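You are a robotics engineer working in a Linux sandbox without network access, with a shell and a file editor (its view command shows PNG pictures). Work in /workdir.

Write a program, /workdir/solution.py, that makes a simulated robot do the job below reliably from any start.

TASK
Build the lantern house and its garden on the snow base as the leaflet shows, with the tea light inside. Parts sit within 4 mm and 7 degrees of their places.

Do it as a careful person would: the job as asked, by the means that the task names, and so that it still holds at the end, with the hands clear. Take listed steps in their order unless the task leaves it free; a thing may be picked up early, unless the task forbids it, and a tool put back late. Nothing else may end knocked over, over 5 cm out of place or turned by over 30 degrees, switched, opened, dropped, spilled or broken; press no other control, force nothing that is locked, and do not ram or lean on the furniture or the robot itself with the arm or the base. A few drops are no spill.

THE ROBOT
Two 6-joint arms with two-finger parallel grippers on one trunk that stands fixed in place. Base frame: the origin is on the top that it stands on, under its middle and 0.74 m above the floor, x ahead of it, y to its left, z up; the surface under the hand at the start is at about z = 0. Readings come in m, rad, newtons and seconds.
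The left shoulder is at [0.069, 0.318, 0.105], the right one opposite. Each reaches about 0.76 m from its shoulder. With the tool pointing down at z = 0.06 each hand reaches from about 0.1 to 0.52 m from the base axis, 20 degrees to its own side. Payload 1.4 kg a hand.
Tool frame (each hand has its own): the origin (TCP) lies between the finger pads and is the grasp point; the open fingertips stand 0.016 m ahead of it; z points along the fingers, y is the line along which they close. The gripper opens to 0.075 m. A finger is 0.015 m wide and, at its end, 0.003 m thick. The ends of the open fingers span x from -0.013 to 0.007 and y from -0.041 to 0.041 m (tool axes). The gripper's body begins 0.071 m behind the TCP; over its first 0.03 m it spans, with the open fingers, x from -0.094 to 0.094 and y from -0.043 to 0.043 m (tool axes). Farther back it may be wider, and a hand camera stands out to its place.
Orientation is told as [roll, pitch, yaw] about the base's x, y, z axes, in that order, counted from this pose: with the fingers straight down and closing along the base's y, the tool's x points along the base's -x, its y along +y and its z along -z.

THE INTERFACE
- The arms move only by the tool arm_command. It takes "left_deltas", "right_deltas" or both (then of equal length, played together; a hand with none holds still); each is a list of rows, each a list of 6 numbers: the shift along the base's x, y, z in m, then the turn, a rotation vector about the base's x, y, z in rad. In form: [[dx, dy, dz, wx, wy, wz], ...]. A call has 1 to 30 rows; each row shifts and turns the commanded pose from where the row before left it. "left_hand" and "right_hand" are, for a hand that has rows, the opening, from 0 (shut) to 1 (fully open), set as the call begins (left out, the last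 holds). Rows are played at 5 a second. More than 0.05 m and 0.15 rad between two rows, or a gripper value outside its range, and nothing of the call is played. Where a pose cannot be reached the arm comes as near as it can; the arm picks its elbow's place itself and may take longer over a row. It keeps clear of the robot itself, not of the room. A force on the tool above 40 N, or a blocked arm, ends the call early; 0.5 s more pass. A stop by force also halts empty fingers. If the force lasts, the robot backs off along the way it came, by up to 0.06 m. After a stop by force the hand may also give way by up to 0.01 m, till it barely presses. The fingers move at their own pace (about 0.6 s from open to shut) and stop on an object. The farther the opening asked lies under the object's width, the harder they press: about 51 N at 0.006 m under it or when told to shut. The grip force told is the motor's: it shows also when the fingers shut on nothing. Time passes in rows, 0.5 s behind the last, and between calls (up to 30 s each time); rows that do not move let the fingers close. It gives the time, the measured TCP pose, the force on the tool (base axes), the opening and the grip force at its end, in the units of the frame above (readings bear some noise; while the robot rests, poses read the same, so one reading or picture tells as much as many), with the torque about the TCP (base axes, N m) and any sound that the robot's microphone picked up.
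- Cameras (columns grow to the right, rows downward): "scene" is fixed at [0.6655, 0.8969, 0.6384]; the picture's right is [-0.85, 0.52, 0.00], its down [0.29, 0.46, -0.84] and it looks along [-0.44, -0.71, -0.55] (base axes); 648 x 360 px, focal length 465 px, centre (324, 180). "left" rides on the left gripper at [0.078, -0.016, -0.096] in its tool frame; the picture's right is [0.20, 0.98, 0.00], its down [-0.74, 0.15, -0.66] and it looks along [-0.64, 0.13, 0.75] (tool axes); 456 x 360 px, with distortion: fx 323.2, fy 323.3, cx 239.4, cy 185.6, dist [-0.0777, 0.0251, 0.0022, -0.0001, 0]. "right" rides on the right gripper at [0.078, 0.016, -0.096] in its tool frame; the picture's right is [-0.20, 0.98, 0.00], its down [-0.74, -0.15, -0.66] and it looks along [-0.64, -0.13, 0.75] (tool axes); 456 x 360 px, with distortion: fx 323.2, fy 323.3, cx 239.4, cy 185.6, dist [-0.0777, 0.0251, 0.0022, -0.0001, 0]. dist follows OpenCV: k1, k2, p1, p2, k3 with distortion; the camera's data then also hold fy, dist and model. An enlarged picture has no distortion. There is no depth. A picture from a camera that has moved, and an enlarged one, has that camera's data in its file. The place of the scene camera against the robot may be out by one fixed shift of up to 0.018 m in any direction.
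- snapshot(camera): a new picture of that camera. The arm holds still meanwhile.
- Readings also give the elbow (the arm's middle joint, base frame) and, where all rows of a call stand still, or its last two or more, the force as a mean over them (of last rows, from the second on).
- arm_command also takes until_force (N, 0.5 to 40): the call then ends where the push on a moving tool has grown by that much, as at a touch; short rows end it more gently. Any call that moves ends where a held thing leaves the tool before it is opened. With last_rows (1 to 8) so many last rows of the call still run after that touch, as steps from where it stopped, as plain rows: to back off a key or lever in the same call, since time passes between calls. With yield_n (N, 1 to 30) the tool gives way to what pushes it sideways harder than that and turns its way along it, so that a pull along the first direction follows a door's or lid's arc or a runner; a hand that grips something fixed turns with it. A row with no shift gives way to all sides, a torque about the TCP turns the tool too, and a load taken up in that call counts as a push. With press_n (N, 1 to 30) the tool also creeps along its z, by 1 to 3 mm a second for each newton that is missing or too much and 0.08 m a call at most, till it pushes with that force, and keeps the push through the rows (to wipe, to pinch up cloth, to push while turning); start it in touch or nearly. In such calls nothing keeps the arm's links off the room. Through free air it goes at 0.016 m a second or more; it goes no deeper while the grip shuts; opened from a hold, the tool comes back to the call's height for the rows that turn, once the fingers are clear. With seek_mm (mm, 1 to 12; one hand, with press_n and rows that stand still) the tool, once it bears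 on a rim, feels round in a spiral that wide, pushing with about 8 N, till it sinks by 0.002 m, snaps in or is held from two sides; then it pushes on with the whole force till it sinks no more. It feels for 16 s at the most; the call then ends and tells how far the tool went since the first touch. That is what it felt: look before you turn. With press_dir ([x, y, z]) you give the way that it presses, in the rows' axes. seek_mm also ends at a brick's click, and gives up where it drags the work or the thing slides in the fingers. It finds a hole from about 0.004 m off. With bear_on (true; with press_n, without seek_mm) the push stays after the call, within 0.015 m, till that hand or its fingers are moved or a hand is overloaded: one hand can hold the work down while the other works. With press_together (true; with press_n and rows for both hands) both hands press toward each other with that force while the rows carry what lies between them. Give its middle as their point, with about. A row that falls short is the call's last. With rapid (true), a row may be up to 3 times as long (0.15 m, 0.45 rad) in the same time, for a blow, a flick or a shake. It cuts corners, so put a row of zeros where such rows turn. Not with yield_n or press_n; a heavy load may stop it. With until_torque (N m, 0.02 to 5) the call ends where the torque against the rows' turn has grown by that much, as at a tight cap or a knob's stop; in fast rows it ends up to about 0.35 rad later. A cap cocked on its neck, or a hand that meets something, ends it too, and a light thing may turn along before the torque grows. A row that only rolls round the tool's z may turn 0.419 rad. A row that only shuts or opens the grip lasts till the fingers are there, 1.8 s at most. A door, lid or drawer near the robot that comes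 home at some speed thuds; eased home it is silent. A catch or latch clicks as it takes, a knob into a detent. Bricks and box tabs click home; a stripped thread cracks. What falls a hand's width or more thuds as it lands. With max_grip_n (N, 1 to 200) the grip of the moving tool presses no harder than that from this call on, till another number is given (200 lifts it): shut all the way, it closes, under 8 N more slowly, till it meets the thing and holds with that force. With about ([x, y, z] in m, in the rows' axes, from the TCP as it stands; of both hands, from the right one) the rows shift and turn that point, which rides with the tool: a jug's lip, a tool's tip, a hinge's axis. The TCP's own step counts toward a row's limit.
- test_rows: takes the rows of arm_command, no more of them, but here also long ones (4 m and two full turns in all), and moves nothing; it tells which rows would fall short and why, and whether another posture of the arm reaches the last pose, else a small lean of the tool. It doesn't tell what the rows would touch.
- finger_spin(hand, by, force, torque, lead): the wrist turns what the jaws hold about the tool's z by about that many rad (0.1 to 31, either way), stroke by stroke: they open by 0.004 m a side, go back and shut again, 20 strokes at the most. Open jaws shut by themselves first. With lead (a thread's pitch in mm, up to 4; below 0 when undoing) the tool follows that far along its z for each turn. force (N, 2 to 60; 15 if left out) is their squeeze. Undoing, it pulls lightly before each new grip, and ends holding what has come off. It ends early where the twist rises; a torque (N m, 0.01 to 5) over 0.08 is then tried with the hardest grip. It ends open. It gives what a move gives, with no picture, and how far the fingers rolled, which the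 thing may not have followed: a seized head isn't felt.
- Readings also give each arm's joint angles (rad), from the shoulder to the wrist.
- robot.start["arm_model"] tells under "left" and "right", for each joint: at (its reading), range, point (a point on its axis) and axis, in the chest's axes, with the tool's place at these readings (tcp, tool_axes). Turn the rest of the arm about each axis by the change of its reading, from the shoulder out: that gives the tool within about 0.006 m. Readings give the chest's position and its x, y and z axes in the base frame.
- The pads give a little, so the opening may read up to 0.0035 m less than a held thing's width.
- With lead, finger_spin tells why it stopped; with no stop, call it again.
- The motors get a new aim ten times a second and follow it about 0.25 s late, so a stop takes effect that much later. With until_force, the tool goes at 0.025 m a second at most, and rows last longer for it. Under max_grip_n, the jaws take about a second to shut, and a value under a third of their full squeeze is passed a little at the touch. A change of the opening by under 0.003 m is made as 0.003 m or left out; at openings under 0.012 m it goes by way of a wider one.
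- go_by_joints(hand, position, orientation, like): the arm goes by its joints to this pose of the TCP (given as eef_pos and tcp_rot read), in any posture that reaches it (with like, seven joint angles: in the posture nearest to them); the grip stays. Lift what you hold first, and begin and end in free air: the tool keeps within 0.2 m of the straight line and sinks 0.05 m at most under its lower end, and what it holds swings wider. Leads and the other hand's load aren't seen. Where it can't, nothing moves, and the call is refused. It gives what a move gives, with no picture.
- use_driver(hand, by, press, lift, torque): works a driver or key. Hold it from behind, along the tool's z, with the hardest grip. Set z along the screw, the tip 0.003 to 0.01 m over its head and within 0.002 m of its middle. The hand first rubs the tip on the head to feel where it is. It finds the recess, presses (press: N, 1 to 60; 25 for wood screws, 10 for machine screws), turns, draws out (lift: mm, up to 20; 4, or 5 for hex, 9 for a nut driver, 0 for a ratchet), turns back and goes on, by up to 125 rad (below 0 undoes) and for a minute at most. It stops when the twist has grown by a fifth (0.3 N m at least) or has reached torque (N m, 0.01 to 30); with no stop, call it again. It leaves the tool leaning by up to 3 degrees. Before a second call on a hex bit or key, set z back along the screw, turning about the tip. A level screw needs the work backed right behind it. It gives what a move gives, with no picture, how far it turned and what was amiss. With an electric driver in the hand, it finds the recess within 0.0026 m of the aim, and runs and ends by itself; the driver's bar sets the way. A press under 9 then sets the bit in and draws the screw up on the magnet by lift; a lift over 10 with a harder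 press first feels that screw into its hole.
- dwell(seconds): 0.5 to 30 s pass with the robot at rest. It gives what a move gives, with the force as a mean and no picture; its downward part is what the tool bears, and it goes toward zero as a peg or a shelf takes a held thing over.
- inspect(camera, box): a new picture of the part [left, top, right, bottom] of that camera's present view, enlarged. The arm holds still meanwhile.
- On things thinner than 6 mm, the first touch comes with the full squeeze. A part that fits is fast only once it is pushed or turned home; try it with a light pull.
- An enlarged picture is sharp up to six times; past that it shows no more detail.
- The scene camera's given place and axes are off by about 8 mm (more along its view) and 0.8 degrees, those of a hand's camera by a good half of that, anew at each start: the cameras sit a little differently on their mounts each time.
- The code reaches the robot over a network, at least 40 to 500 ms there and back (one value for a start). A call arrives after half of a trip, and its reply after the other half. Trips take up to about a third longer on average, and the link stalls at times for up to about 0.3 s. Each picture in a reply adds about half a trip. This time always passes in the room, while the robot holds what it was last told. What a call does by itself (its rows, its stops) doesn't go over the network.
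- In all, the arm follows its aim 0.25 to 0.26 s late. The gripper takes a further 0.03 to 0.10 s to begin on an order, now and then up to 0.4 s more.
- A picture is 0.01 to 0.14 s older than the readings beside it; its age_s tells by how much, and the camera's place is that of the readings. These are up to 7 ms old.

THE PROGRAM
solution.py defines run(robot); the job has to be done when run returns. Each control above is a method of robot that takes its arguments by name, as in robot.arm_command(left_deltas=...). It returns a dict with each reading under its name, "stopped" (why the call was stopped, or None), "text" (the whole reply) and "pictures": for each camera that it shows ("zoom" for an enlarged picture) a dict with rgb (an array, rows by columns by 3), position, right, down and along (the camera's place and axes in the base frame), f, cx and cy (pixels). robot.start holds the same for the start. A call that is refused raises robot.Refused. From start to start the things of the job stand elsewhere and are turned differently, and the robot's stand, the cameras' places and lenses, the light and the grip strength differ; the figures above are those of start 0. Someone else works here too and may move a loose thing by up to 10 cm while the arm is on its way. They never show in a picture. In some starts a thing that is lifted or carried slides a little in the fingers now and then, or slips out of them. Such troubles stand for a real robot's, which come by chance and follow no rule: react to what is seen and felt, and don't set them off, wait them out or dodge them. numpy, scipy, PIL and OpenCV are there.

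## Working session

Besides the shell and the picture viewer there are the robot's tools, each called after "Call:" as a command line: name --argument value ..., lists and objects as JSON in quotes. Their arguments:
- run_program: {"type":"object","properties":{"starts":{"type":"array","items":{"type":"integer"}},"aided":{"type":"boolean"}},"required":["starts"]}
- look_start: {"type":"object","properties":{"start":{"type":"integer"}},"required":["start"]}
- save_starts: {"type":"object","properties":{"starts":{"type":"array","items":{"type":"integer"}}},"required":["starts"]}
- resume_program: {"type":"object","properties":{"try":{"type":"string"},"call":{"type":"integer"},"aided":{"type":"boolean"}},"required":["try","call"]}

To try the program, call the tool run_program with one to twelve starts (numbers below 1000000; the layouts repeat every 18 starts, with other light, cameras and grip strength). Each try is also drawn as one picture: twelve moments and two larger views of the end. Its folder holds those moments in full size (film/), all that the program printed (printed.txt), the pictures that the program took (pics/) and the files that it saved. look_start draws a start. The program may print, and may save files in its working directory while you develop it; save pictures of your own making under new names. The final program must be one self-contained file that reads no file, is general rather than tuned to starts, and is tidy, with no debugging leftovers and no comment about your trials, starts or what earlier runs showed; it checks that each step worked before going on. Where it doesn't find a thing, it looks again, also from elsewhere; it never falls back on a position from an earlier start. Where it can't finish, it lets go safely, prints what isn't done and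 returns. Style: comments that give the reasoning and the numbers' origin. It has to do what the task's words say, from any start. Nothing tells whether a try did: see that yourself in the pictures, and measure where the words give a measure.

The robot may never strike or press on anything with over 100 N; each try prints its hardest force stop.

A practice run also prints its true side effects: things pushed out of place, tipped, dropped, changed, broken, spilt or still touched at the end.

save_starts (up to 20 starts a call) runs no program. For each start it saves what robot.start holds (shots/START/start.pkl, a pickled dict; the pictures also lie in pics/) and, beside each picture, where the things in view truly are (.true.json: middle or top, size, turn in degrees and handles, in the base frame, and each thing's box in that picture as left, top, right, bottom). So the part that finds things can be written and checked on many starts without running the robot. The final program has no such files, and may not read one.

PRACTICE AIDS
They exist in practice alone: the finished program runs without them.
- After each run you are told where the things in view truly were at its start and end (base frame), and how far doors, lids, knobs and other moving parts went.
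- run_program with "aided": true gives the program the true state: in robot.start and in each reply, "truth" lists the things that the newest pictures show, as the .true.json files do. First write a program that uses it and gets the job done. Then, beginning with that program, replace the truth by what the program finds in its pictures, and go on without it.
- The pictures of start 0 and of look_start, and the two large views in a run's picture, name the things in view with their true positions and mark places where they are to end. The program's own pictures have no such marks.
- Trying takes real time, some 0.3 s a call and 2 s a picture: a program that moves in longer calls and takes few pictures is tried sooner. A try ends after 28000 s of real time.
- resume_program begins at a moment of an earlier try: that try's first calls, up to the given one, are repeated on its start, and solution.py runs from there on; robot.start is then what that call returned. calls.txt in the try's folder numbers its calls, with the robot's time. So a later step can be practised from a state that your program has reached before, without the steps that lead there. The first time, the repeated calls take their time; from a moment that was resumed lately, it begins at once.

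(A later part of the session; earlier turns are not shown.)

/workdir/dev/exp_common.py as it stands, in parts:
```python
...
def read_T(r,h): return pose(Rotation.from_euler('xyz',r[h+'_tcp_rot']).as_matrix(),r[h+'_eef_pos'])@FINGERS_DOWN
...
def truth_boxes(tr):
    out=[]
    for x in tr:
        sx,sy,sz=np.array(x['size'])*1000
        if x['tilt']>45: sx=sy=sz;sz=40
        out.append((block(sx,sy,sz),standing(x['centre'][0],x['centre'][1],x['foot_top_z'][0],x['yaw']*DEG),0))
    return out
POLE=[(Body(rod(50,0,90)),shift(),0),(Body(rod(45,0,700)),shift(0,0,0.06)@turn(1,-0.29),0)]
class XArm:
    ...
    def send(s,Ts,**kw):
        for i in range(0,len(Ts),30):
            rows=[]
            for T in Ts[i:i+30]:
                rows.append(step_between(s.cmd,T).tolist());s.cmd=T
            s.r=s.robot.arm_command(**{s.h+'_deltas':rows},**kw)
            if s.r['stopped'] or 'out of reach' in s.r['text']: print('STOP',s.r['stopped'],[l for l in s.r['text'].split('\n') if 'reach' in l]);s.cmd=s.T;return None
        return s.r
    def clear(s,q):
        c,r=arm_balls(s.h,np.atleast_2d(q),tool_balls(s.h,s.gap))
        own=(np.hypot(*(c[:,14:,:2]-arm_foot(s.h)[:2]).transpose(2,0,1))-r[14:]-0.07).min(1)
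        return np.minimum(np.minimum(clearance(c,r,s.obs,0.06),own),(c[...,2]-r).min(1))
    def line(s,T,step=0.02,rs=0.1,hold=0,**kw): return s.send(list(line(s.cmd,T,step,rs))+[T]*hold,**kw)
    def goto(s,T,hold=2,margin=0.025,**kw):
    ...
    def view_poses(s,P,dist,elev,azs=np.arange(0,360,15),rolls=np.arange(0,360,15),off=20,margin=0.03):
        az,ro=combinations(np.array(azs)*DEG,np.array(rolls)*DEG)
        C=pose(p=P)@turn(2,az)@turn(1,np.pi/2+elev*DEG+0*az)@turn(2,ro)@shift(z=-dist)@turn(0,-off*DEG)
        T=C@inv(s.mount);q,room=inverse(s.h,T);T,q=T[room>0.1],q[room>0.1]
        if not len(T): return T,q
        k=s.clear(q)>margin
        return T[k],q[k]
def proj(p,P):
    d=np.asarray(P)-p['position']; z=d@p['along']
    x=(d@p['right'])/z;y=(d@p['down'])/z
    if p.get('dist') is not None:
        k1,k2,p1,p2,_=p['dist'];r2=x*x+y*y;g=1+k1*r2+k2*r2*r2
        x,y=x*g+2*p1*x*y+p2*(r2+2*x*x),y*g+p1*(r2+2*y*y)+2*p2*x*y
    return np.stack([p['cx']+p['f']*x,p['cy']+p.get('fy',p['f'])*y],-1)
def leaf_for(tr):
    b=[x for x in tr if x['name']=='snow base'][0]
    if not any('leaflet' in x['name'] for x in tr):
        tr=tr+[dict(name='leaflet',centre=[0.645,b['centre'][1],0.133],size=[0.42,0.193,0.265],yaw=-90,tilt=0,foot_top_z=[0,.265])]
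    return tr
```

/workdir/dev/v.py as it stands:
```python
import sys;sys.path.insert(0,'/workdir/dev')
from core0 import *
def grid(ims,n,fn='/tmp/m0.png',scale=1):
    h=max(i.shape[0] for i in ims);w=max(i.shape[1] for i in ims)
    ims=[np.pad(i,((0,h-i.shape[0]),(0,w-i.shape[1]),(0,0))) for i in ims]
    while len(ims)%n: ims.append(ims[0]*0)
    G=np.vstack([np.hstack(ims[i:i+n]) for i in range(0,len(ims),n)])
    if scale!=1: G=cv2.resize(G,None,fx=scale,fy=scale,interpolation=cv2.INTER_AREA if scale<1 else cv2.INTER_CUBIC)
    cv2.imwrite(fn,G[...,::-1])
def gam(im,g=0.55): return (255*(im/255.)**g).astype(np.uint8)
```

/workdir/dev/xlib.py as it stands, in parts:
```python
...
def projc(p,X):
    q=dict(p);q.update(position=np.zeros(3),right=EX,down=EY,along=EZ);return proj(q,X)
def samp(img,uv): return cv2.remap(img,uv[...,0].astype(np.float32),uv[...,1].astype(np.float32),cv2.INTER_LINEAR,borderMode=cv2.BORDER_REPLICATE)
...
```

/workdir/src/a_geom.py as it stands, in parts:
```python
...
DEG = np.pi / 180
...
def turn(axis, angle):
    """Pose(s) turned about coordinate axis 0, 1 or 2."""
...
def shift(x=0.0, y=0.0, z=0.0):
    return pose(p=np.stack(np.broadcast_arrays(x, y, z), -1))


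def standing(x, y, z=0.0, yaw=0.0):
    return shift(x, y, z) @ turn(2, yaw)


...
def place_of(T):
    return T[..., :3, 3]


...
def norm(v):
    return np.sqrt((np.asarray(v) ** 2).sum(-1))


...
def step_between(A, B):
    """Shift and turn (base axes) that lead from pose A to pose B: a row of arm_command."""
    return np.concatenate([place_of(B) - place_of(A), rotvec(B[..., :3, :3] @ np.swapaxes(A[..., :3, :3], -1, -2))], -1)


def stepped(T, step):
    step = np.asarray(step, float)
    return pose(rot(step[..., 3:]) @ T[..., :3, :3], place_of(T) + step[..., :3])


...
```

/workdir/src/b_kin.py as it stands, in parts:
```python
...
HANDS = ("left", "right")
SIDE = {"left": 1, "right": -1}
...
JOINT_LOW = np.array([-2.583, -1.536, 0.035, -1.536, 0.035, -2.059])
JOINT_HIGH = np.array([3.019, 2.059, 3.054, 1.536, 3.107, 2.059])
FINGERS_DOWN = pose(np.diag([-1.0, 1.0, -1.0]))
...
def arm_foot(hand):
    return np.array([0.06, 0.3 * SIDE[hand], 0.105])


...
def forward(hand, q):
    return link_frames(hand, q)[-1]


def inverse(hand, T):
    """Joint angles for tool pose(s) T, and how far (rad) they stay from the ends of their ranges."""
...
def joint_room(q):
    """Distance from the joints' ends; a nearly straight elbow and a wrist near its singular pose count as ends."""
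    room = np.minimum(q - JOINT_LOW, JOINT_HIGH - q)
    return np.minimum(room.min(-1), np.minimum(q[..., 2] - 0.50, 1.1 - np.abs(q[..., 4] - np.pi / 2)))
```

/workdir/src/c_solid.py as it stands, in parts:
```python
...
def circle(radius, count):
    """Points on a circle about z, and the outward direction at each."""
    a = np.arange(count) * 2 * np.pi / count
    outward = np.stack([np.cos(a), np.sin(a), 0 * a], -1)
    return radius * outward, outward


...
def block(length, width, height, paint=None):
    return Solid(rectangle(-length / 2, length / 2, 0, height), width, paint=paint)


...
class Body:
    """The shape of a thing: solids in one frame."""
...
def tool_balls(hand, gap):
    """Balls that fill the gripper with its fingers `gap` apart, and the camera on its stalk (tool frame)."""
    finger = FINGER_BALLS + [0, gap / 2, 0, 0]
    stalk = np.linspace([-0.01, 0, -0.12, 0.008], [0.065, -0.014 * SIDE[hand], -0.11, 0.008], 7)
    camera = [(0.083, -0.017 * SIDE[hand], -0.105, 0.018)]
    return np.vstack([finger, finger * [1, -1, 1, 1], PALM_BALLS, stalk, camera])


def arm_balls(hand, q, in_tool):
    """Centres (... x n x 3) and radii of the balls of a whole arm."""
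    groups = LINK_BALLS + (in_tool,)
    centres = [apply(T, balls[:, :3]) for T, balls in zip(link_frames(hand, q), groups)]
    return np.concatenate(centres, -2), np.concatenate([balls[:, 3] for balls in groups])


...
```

View /tmp/m0.png

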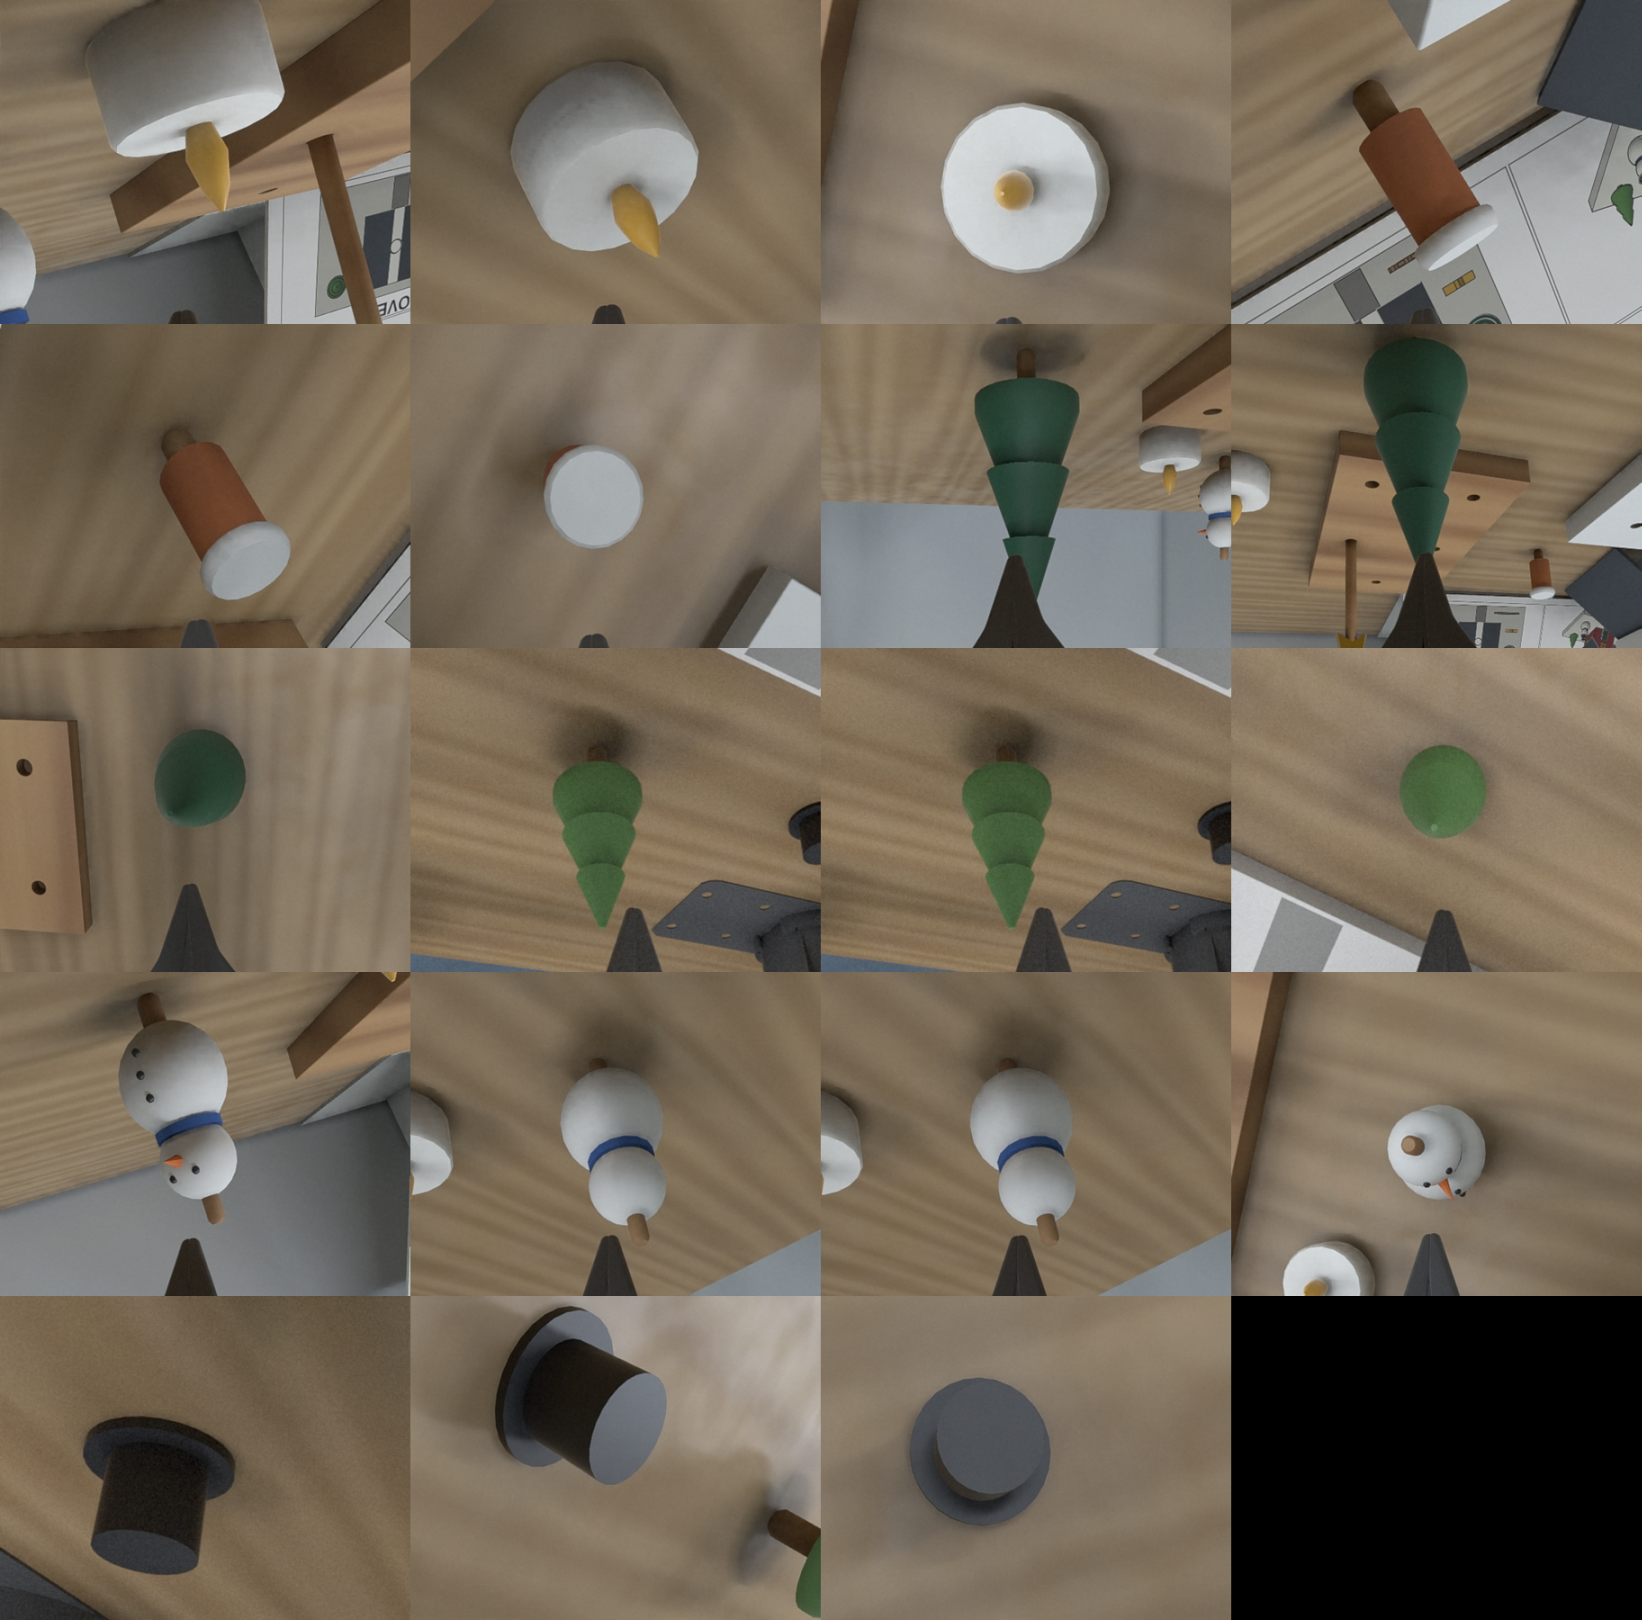

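View /tmp/m1.png

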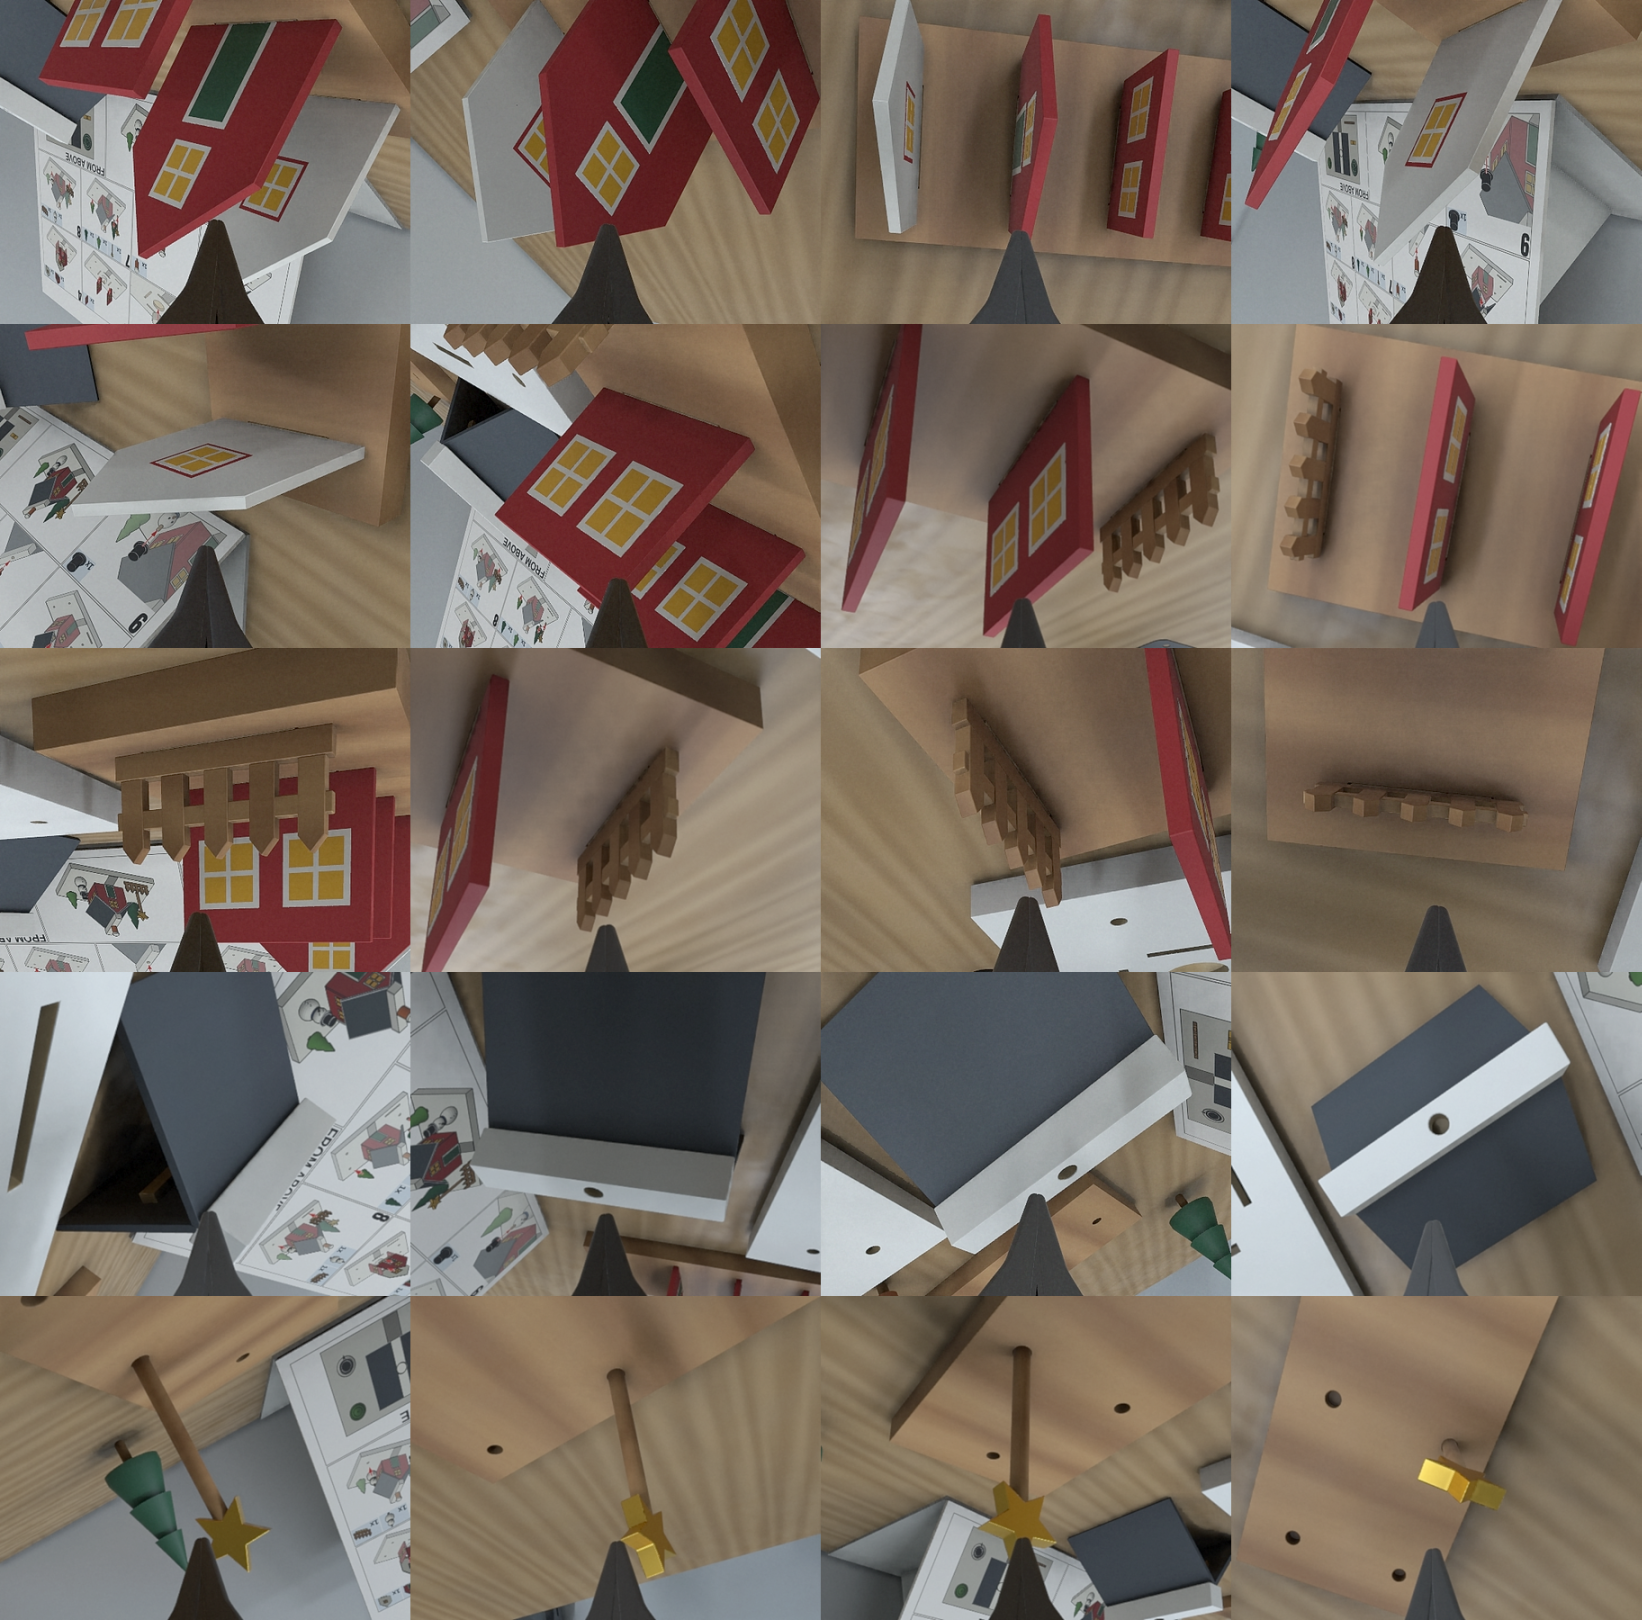

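```bash
cd /workdir/dev && cat > s1.py <<'EOF'
from xlib import *
h='left'
M=np.array([[.2027,-.7382,-.6433,.0785],[.9793,.1527,.1332,-.0165],[0,-.657,.7538,-.0962],[0,0,0,1]])
rng=np.random.default_rng(0)
q=rng.uniform(JOINT_LOW+0.08,JOINT_HIGH-0.08,(400000,6));q[:,0]=0
q=q[joint_room(q)>0.05]
T=forward(h,q);C=T@M
k=(place_of(C)[:,2]>0.28)&(C[:,2,2]<-0.55)&(norm(place_of(T)[:,:2]-arm_foot(h)[:2])<0.32)
q,T,C=q[k],T[k],C[k]
c,r=arm_balls(h,q,tool_balls(h,0.0))
rad=(norm(c[...,:2]-arm_foot(h)[:2])+r).max(1);low=(c[:,14:,2]-r[14:]).min(1)
for R in(0.24,0.28,0.32):
  for dn in(0.55,0.7,0.85,0.95):
    k=np.nonzero((rad<R)&(low>0.16)&(C[:,2,2]<-dn))[0]
    if not len(k):print(R,dn,'none');continue
    i=k[place_of(C)[k,2].argmax()]
    hit=place_of(C[i])-C[i,:3,2]*C[i,2,3]/C[i,2,2]-arm_foot(h)
    print(R,dn,len(k),q[i].round(2),'cam',(place_of(C[i])-arm_foot(h)*[1,1,0]).round(2),'hit',hit[:2].round(2),'low',low[i].round(2),'rad',rad[i].round(2))
EOF
python s1.py; python -c "
import pickle,numpy as np
for s in range(18):
    r=pickle.load(open(f'../shots/{s}/start.pkl','rb'))
    print(s,np.round(r['left_eef_pos'],2),np.round(r['right_eef_pos'],2),np.round(r['left_joint angles'][0],2),np.round(r['right_joint angles'][0],2))
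"
```

```text
0.24 0.55 244 [ 0.   -0.53  1.04  1.42  0.77  1.88] cam [ 0.01 -0.13  0.61] hit [ 0.75 -0.26] low 0.47 rad 0.2
0.24 0.7 137 [ 0.   -0.6   1.45  1.32  0.77  1.91] cam [ 0.08 -0.13  0.55] hit [ 0.47 -0.23] low 0.4 rad 0.23
0.24 0.85 54 [ 0.   -0.6   1.57  1.44  1.24  1.94] cam [ 0.15 -0.13  0.47] hit [0.32 0.02] low 0.34 rad 0.23
0.24 0.95 11 [ 0.   -0.83  2.12  1.32  0.85  1.82] cam [ 0.11 -0.13  0.39] hit [ 0.21 -0.15] low 0.23 rad 0.22
0.28 0.55 674 [ 0.   -0.37  0.9   1.33  1.15  1.9 ] cam [ 0.1  -0.13  0.62] hit [0.94 0.1 ] low 0.49 rad 0.24
0.28 0.7 371 [ 0.   -0.31  1.04  1.39  0.77  1.81] cam [ 0.12 -0.13  0.6 ] hit [ 0.65 -0.23] low 0.45 rad 0.26
0.28 0.85 135 [ 0.   -0.44  1.49  1.43  0.62  1.64] cam [ 0.12 -0.13  0.52] hit [ 0.39 -0.27] low 0.36 rad 0.25
0.28 0.95 27 [ 0.   -0.66  2.09  1.14  0.83  1.82] cam [ 0.16 -0.13  0.39] hit [ 0.27 -0.16] low 0.24 rad 0.25
0.32 0.55 1009 [ 0.   -0.37  0.9   1.33  1.15  1.9 ] cam [ 0.1  -0.13  0.62] hit [0.94 0.1 ] low 0.49 rad 0.24
0.32 0.7 549 [ 0.   -0.31  1.04  1.39  0.77  1.81] cam [ 0.12 -0.13  0.6 ] hit [ 0.65 -0.23] low 0.45 rad 0.26
0.32 0.85 205 [ 0.   -0.44  1.49  1.43  0.62  1.64] cam [ 0.12 -0.13  0.52] hit [ 0.39 -0.27] low 0.36 rad 0.25
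0.32 0.95 49 [ 0.   -0.36  1.73  1.33  0.81  1.9 ] cam [ 0.22 -0.13  0.44] hit [ 0.27 -0.18] low 0.28 rad 0.29
0 [0.19 0.63 0.12] [ 0.3  -0.24  0.13] -1.09 0.2
1 [0.39 0.3  0.11] [ 0.2  -0.62  0.12] 0.01 -1.05
2 [0.19 0.63 0.12] [ 0.3  -0.24  0.13] -1.09 0.2
3 [0.4  0.3  0.12] [ 0.4  -0.3   0.12] 0.01 0.01
4 [0.4  0.3  0.11] [ 0.22 -0.51  0.12] 0.0 -0.8
5 [0.2  0.63 0.1 ] [ 0.3  -0.24  0.13] -1.06 0.2
6 [0.2  0.62 0.11] [ 0.4  -0.3   0.12] -1.07 0.01
7 [0.4  0.3  0.11] [ 0.4  -0.3   0.12] 0.01 0.01
8 [0.4  0.3  0.11] [ 0.19 -0.63  0.12] 0.01 -1.08
9 [0.4  0.3  0.12] [ 0.39 -0.3   0.13] 0.0 0.01
10 [0.39 0.3  0.12] [ 0.4  -0.3   0.12] 0.0 0.01
11 [0.19 0.63 0.12] [ 0.3  -0.24  0.13] -1.09 0.2
12 [0.4  0.3  0.11] [ 0.4  -0.3   0.12] 0.01 0.01
13 [0.19 0.63 0.12] [ 0.3  -0.24  0.13] -1.09 0.2
14 [0.4  0.3  0.11] [ 0.4  -0.3   0.12] 0.01 0.01
15 [0.4  0.3  0.12] [ 0.4  -0.3   0.13] 0.01 0.01
16 [0.39 0.22 0.12] [ 0.4  -0.3   0.12] 0.21 0.01
17 [0.4  0.3  0.12] [ 0.4  -0.3   0.12] 0.01 0.01
```

```bash
cd /workdir && cat dev/e3.py && cat > dev/e5.py <<'EOF'
def run(robot):
    out=[];log=[];truth={}
    def note(r):
        for x in r.get('truth',[]): truth[(x['name'],round(x['centre'][0],2),round(x['centre'][1],2))]=x
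    note(robot.start)
    arms={h:XArm(robot,h,[]) for h in HANDS}
    def shot(A,kind,box=None):
        r=robot.inspect(camera=A.h,box=box) if box else robot.snapshot(camera=A.h)
        note(r);out.append(dict(h=A.h,kind=kind,p=r['pictures']['zoom' if box else A.h],gap=A.r[A.h+'_finger_gap'],q=A.q,cmd=A.cmd))
    def joints(A,q1,hold=1,**kw):
        q0=inverse(A.h,A.cmd)[0];n=1
        while True:
            t=forward(A.h,np.linspace(q0,q1,n+1));D=step_between(t[:-1],t[1:])
            if norm(D[:,:3]).max()<0.045 and norm(D[:,3:]).max()<0.14:break
            n+=1
        return A.send(list(t[1:])+[t[-1]]*hold,**kw)
    def mirror(h,q):
        q=np.array(q,float)
        if h=='right': q[4]=np.pi-q[4] if False else q[4]
        return q
    for h,A in arms.items():
        r=A.send([A.cmd]*2)
        if h=='left':print(r['text'][:900])
        print(h,'idle',step_between(read_T(robot.start,h),A.T)*1e3)
        A.line(stepped(A.cmd,[0,0,0.035,0,0,0]))
        q=inverse(h,A.cmd)[0];joints(A,[q[0],-0.5,1.6,1.3,q[4],q[5]],hold=0)
    for h,A in arms.items():
        for i,az in enumerate(np.arange(-120,121,35)*DEG):
            joints(A,[az,-0.62,1.72,1.42,0.8,1.8],hold=2,**{h+'_hand':0.0})
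            shot(A,'survey')
        A.gap=0;A.home=A.cmd
        joints(A,[0.3,-0.62,1.72,1.42,0.8,1.8]);A.home=A.cmd
    tr=leaf_for(list(truth.values()))
    obs=[(Body(b),T,m) for b,T,m in truth_boxes(tr)]+POLE
    lf=[x for x in tr if 'leaflet' in x['name']][0]
    obs.append((Body(block(2000,200,900)),standing(*lf['centre'][:2],0,lf['yaw']*DEG)@shift(y=0.2),0))
    B=[x for x in tr if x['name']=='snow base'][0];P=np.array(B['centre'])
    rng=np.random.default_rng(1)
    for h,A in arms.items():
        A.obs=obs;done=[]
        for k in range(5):
            for dist in(0.24,0.3,0.38,0.48):
                Ts=[A.view_poses(P,dist,e,off=12,azs=np.arange(0,360,20),rolls=np.arange(0,360,20),margin=0.05) for e in(35,50,65,80)]
                T=np.concatenate([t for t,q in Ts]);q=np.concatenate([q for t,q in Ts])
                if len(T)>15:break
            if not len(T):break
            sc=np.min([norm(q-d) for d in done],0) if done else rng.random(len(q))
            i=sc.argmax();done.append(q[i])
            if A.goto(T[i],hold=2,margin=0.04,**{h+'_hand':[0,1,0.5,0.15,0][k]}) is None: continue
            shot(A,'base')
            if k<3 and h=='left' or k<2: shot(A,'finger',[120,100,360,290])
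        T=standing(P[0],P[1],0.11,0)@turn(2,np.arange(0,360,10)*DEG)@turn(1,-0.2)@FINGERS_DOWN
        q,room=inverse(h,T);k=np.nonzero(room>0.15)[0]
        if len(k):k=k[A.clear(q[k])>0.03]
        if len(k) and A.goto(T[rng.choice(k)],hold=1,margin=0.04) is not None:
            T0=A.cmd;q0=inverse(h,T0)[0]
            for i in range(14):
                q1=q0+rng.uniform(-0.014,0.014,6);n=[1,2,4][i%3];qa=inverse(h,A.cmd)[0]
                A.send(list(forward(h,np.linspace(qa,q1,n+1)[1:])));a=inverse(h,A.T)[0]
                if i%2:A.send([A.cmd]*3)
                log.append((h,n,q1,a,inverse(h,A.T)[0],A.r[h+'_wrist_force']))
        A.goto(A.home,hold=0,margin=0.04)
    pickle.dump((out,log,list(truth.values())),open('out.pkl','wb'))
EOF
cat src/a_geom.py src/b_kin.py src/c_solid.py dev/exp_common.py dev/e5.py > solution.py; cd dev; python -c "
from xlib import *
for h in HANDS:
    for az in(-2.1,0,2.1):
        q=np.array([az,-0.62,1.72,1.42,0.8,1.8]);T=forward(h,q)
        M=np.array([[.2027,-.7382,-.6433,.0785],[.9793,.1527,.1332,-.0165],[0,-.657,.7538,-.0962],[0,0,0,1]])
        if h=='right':M=np.diag([1,-1,1,1])@M@np.diag([-1,1,1,1])
        C=T@M;c,r=arm_balls(h,q[None],tool_balls(h,0));print(h,az,place_of(C),place_of(C)-C[:3,2]*C[2,3]/C[2,2]-arm_foot(h),(norm(c[...,:2]-arm_foot(h)[:2])+r).max(),inverse(h,T)[1])
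    q=np.linspace(inverse(h,shift(0.4,0.3*SIDE[h],0.15)@FINGERS_DOWN)[0],[0,-0.5,1.6,1.3,1.57,0],6);print(place_of(forward(h,q)),joint_room(q))
"
```

```text
def run(robot):
    tr=leaf_for(robot.start['truth'])
    obs=[(Body(b),T,m) for b,T,m in truth_boxes(tr)]+POLE
    b=[x for x in tr if x['name']=='snow base'][0]
    B=standing(b['centre'][0],b['centre'][1],0,b['yaw']*DEG)
    out=[];rng=np.random.default_rng(1)
    for h in HANDS:
        A=XArm(robot,h,obs);home=A.cmd
        A.line(stepped(A.cmd,[-0.02,0,0.03,0,-0.15,0]),**{h+'_hand':0});A.gap=0.0;home=A.cmd
        for k in range(25):
            for t in range(20):
                T,q=A.view_poses(place_of(B)+[0,0,0.02],rng.uniform(0.22,0.36),rng.uniform(45,90),off=rng.uniform(8,16),margin=0.035)
                if len(T): break
            else: continue
            T=T[rng.integers(len(T))]
            if A.goto(T,hold=3) is None: continue
            p=robot.snapshot(camera=h)['pictures'][h]
            out.append(dict(h=h,k=k,kind='big',cmd=A.cmd,r={k:v for k,v in A.r.items() if k not in('truth','pictures')},p=p))
            if k%8==0:
                for d in [(0.001,0,0)]*3+[(-0.001,0,0)]*4+[(0,0.001,0)]*3+[(0,-0.001,0)]*4+[(0,0,0.001)]*3+[(0,0,-0.001)]*4+[(0,0.005,0),(0,-0.005,0),(0,0,0.01),(0,0,-0.01)]:
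                    A.line(stepped(A.cmd,list(d)+[0,0,0]),hold=2)
                    p=robot.snapshot(camera=h)['pictures'][h]
                    out.append(dict(h=h,k=k,kind='small',cmd=A.cmd,r={k:v for k,v in A.r.items() if k not in('truth','pictures')},p=p))
        A.goto(home)
    pickle.dump((B,out),open('out.pkl','wb'))
left -2.1 [0.1137 0.4692 0.4744] [ 0.0113  0.3392 -0.105 ] 0.23268070955198766 0.1160000000000001
left 0 [0.1789 0.1683 0.4744] [ 0.2871 -0.181  -0.105 ] 0.23268070955198755 0.1160000000000001
left 2.1 [-0.1137  0.2638  0.4744] [-0.3012 -0.1564 -0.105 ] 0.2326807095519876 0.1160000000000001
[[0.4    0.3    0.15  ]
 [0.3825 0.3    0.1893]
 [0.36   0.2999 0.2239]
 [0.3337 0.2999 0.2531]
 [0.3048 0.2999 0.2766]
 [0.2744 0.2999 0.2944]] [0.0124 0.0571 0.1019 0.1466 0.1913 0.236 ]
right -2.1 [ 0.1137 -0.4692  0.4744] [ 0.0113 -0.3392 -0.105 ] 0.23268070955198766 0.1160000000000001
right 0 [ 0.1789 -0.1683  0.4744] [ 0.2871  0.181  -0.105 ] 0.23268070955198755 0.1160000000000001
right 2.1 [-0.1137 -0.2638  0.4744] [-0.3012  0.1564 -0.105 ] 0.2326807095519876 0.1160000000000001
[[ 0.4    -0.3     0.15  ]
 [ 0.3825 -0.3     0.1893]
 [ 0.36   -0.2999  0.2239]
 [ 0.3337 -0.2999  0.2531]
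 [ 0.3048 -0.2999  0.2766]
 [ 0.2744 -0.2999  0.2944]] [0.0124 0.0571 0.1019 0.1466 0.1913 0.236 ]
```

```bash
cd /workdir/dev && cat > s1.py <<'EOF'
from xlib import *
h='left'
M=np.array([[.2027,-.7382,-.6433,.0785],[.9793,.1527,.1332,-.0165],[0,-.657,.7538,-.0962],[0,0,0,1]])
rng=np.random.default_rng(0)
q=rng.uniform([0,-0.9,1.2,1.1,0.5,1.2],[0,-0.5,2.2,1.47,1.4,1.98],(30000,6))
q=q[joint_room(q)>0.05]
T=forward(h,q);C=T@M
c,r=arm_balls(h,q,tool_balls(h,0.0))
rad=(norm(c[...,:2]-arm_foot(h)[:2])+r).max(1);low=(c[:,14:,2]-r[14:]).min(1)
for R in(0.19,0.2,0.21,0.22):
  for dn in(0.8,0.85,0.9):
    k=np.nonzero((rad<R)&(low>0.16)&(C[:,2,2]<-dn))[0]
    if not len(k):print(R,dn,'none');continue
    i=k[place_of(C)[k,2].argmax()]
    hit=place_of(C[i])-C[i,:3,2]*C[i,2,3]/C[i,2,2]-arm_foot(h)
    print(R,dn,len(k),q[i].round(2),'cam',(place_of(C[i])-arm_foot(h)*[1,1,0]).round(2),'hit',hit[:2].round(2),'low',low[i].round(2),'rad',rad[i].round(2))
EOF
python s1.py
python - <<'EOF'
import pickle,numpy as np,cv2,sys
sys.path.insert(0,'/workdir/dev')
from xlib import *
ims=[]
for s in(13,5,8,14):
    p=pickle.load(open(f'/workdir/shots/{s}/start.pkl','rb'))['pictures']['scene']
    x,y=np.meshgrid(np.arange(0.9,-0.3,-0.003),np.arange(1.0,-1.1,-0.003),indexing='ij')
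    uv=proj(p,np.stack([x,y,0*x],-1)).astype(np.float32)
    im=cv2.remap(p['rgb'],uv[...,0],uv[...,1],1)
    for a in np.arange(-1,1.01,0.1):
        cv2.line(im,(int((1-a)/.003),0),(int((1-a)/.003),400),(0,255,255) if abs(a)<.01 else (90,90,90),1);cv2.line(im,(0,int((.9-a)/.003)),(700,int((.9-a)/.003)),(0,255,255) if abs(a)<.01 else (90,90,90),1)
    for yy in(.3,-.3):cv2.circle(im,(int((1-yy)/.003),int(.84/.003)),int(.23/.003),(255,0,0),1)
    ims.append(im)
grid(ims,2)
EOF
```

```text
0.19 0.8 none
0.19 0.85 none
0.19 0.9 none
0.2 0.8 81 [ 0.   -0.71  1.77  1.45  1.22  1.51] cam [ 0.1  -0.14  0.4 ] hit [0.33 0.04] low 0.29 rad 0.2
0.2 0.85 59 [ 0.   -0.68  1.99  1.47  0.87  1.27] cam [ 0.07 -0.14  0.38] hit [ 0.24 -0.13] low 0.24 rad 0.2
0.2 0.9 40 [ 0.   -0.68  1.99  1.47  0.87  1.27] cam [ 0.07 -0.14  0.38] hit [ 0.24 -0.13] low 0.24 rad 0.2
0.21 0.8 648 [ 0.   -0.63  1.39  1.46  0.57  1.97] cam [ 0.04 -0.12  0.57] hit [ 0.37 -0.36] low 0.41 rad 0.21
0.21 0.85 481 [ 0.   -0.7   1.59  1.44  1.04  1.8 ] cam [ 0.09 -0.14  0.49] hit [ 0.37 -0.06] low 0.35 rad 0.21
0.21 0.9 309 [ 0.   -0.72  1.69  1.45  1.21  1.95] cam [ 0.13 -0.13  0.46] hit [ 0.29 -0.  ] low 0.32 rad 0.21
0.22 0.8 2459 [ 0.   -0.56  1.32  1.47  0.54  1.96] cam [ 0.06 -0.12  0.59] hit [ 0.38 -0.38] low 0.42 rad 0.22
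0.22 0.85 1825 [ 0.   -0.61  1.38  1.47  0.94  1.93] cam [ 0.08 -0.13  0.55] hit [ 0.42 -0.13] low 0.4 rad 0.22
0.22 0.9 1172 [ 0.   -0.67  1.6   1.45  0.82  1.89] cam [ 0.09 -0.13  0.51] hit [ 0.32 -0.18] low 0.35 rad 0.22
```

View /tmp/m0.png

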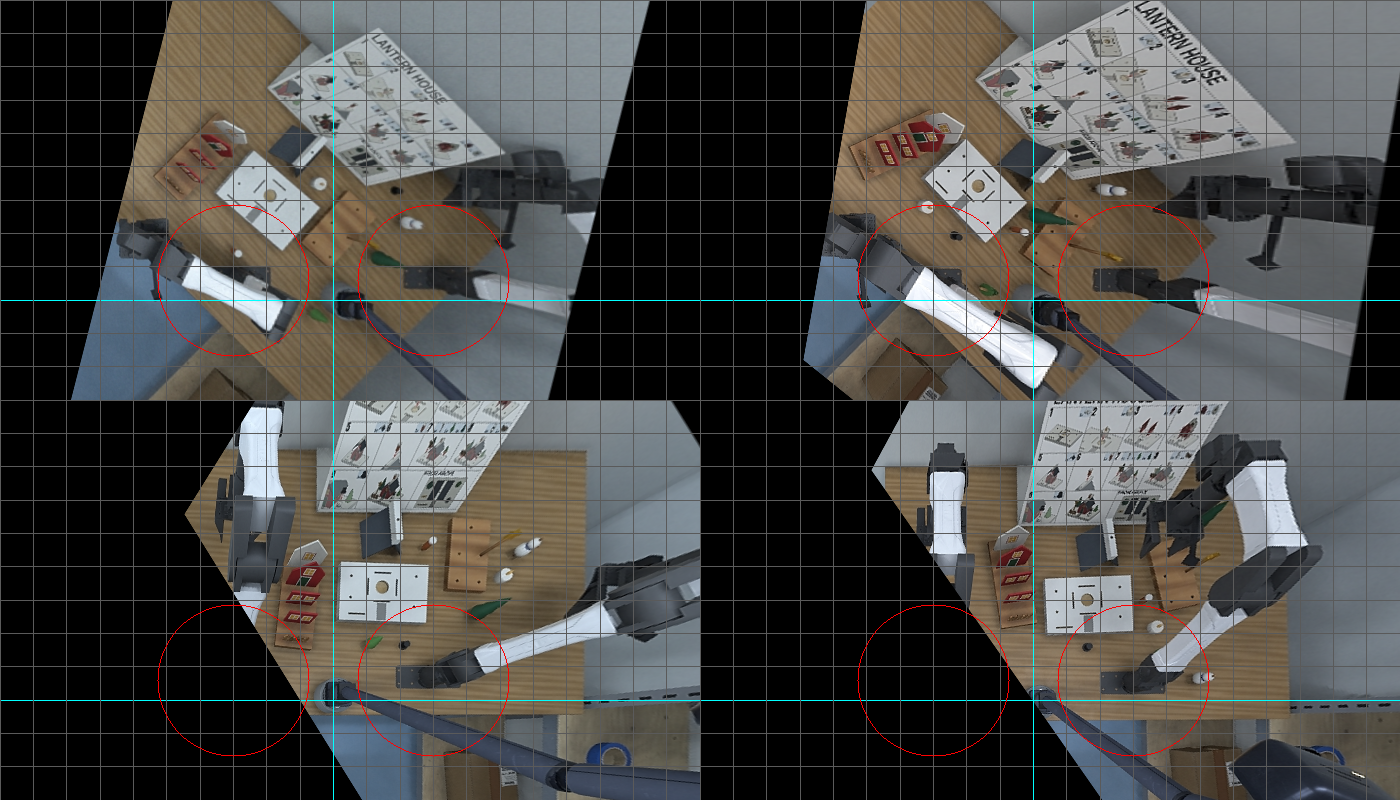

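```bash
cd /workdir/dev && python - <<'EOF'
from xlib import *
S={s:pickle.load(open(f'/workdir/shots/{s}/start.pkl','rb'))['pictures']['scene'] for s in(16,9,13,5)}
ims=[]
for s,p in S.items():
    print(s,np.round(p['position'],3))
    im=cv2.resize(gam(p['rgb'],0.8),None,fx=1.5,fy=1.5,interpolation=cv2.INTER_CUBIC)
    for u in range(0,648,50):cv2.putText(im,str(u),(int(u*1.5),10),0,0.35,(255,255,0),1);cv2.line(im,(int(u*1.5),0),(int(u*1.5),6),(255,255,0))
    for v in range(0,360,50):cv2.putText(im,str(v),(0,int(v*1.5)),0,0.35,(255,255,0),1);cv2.line(im,(0,int(v*1.5)),(6,int(v*1.5)),(255,255,0))
    ims.append(im)
grid(ims,2)
EOF
```

```text
16 [-0.843  2.056  1.57 ]
9 [-0.384  0.995  1.232]
13 [0.473 0.918 1.187]
5 [0.453 0.876 0.764]
```

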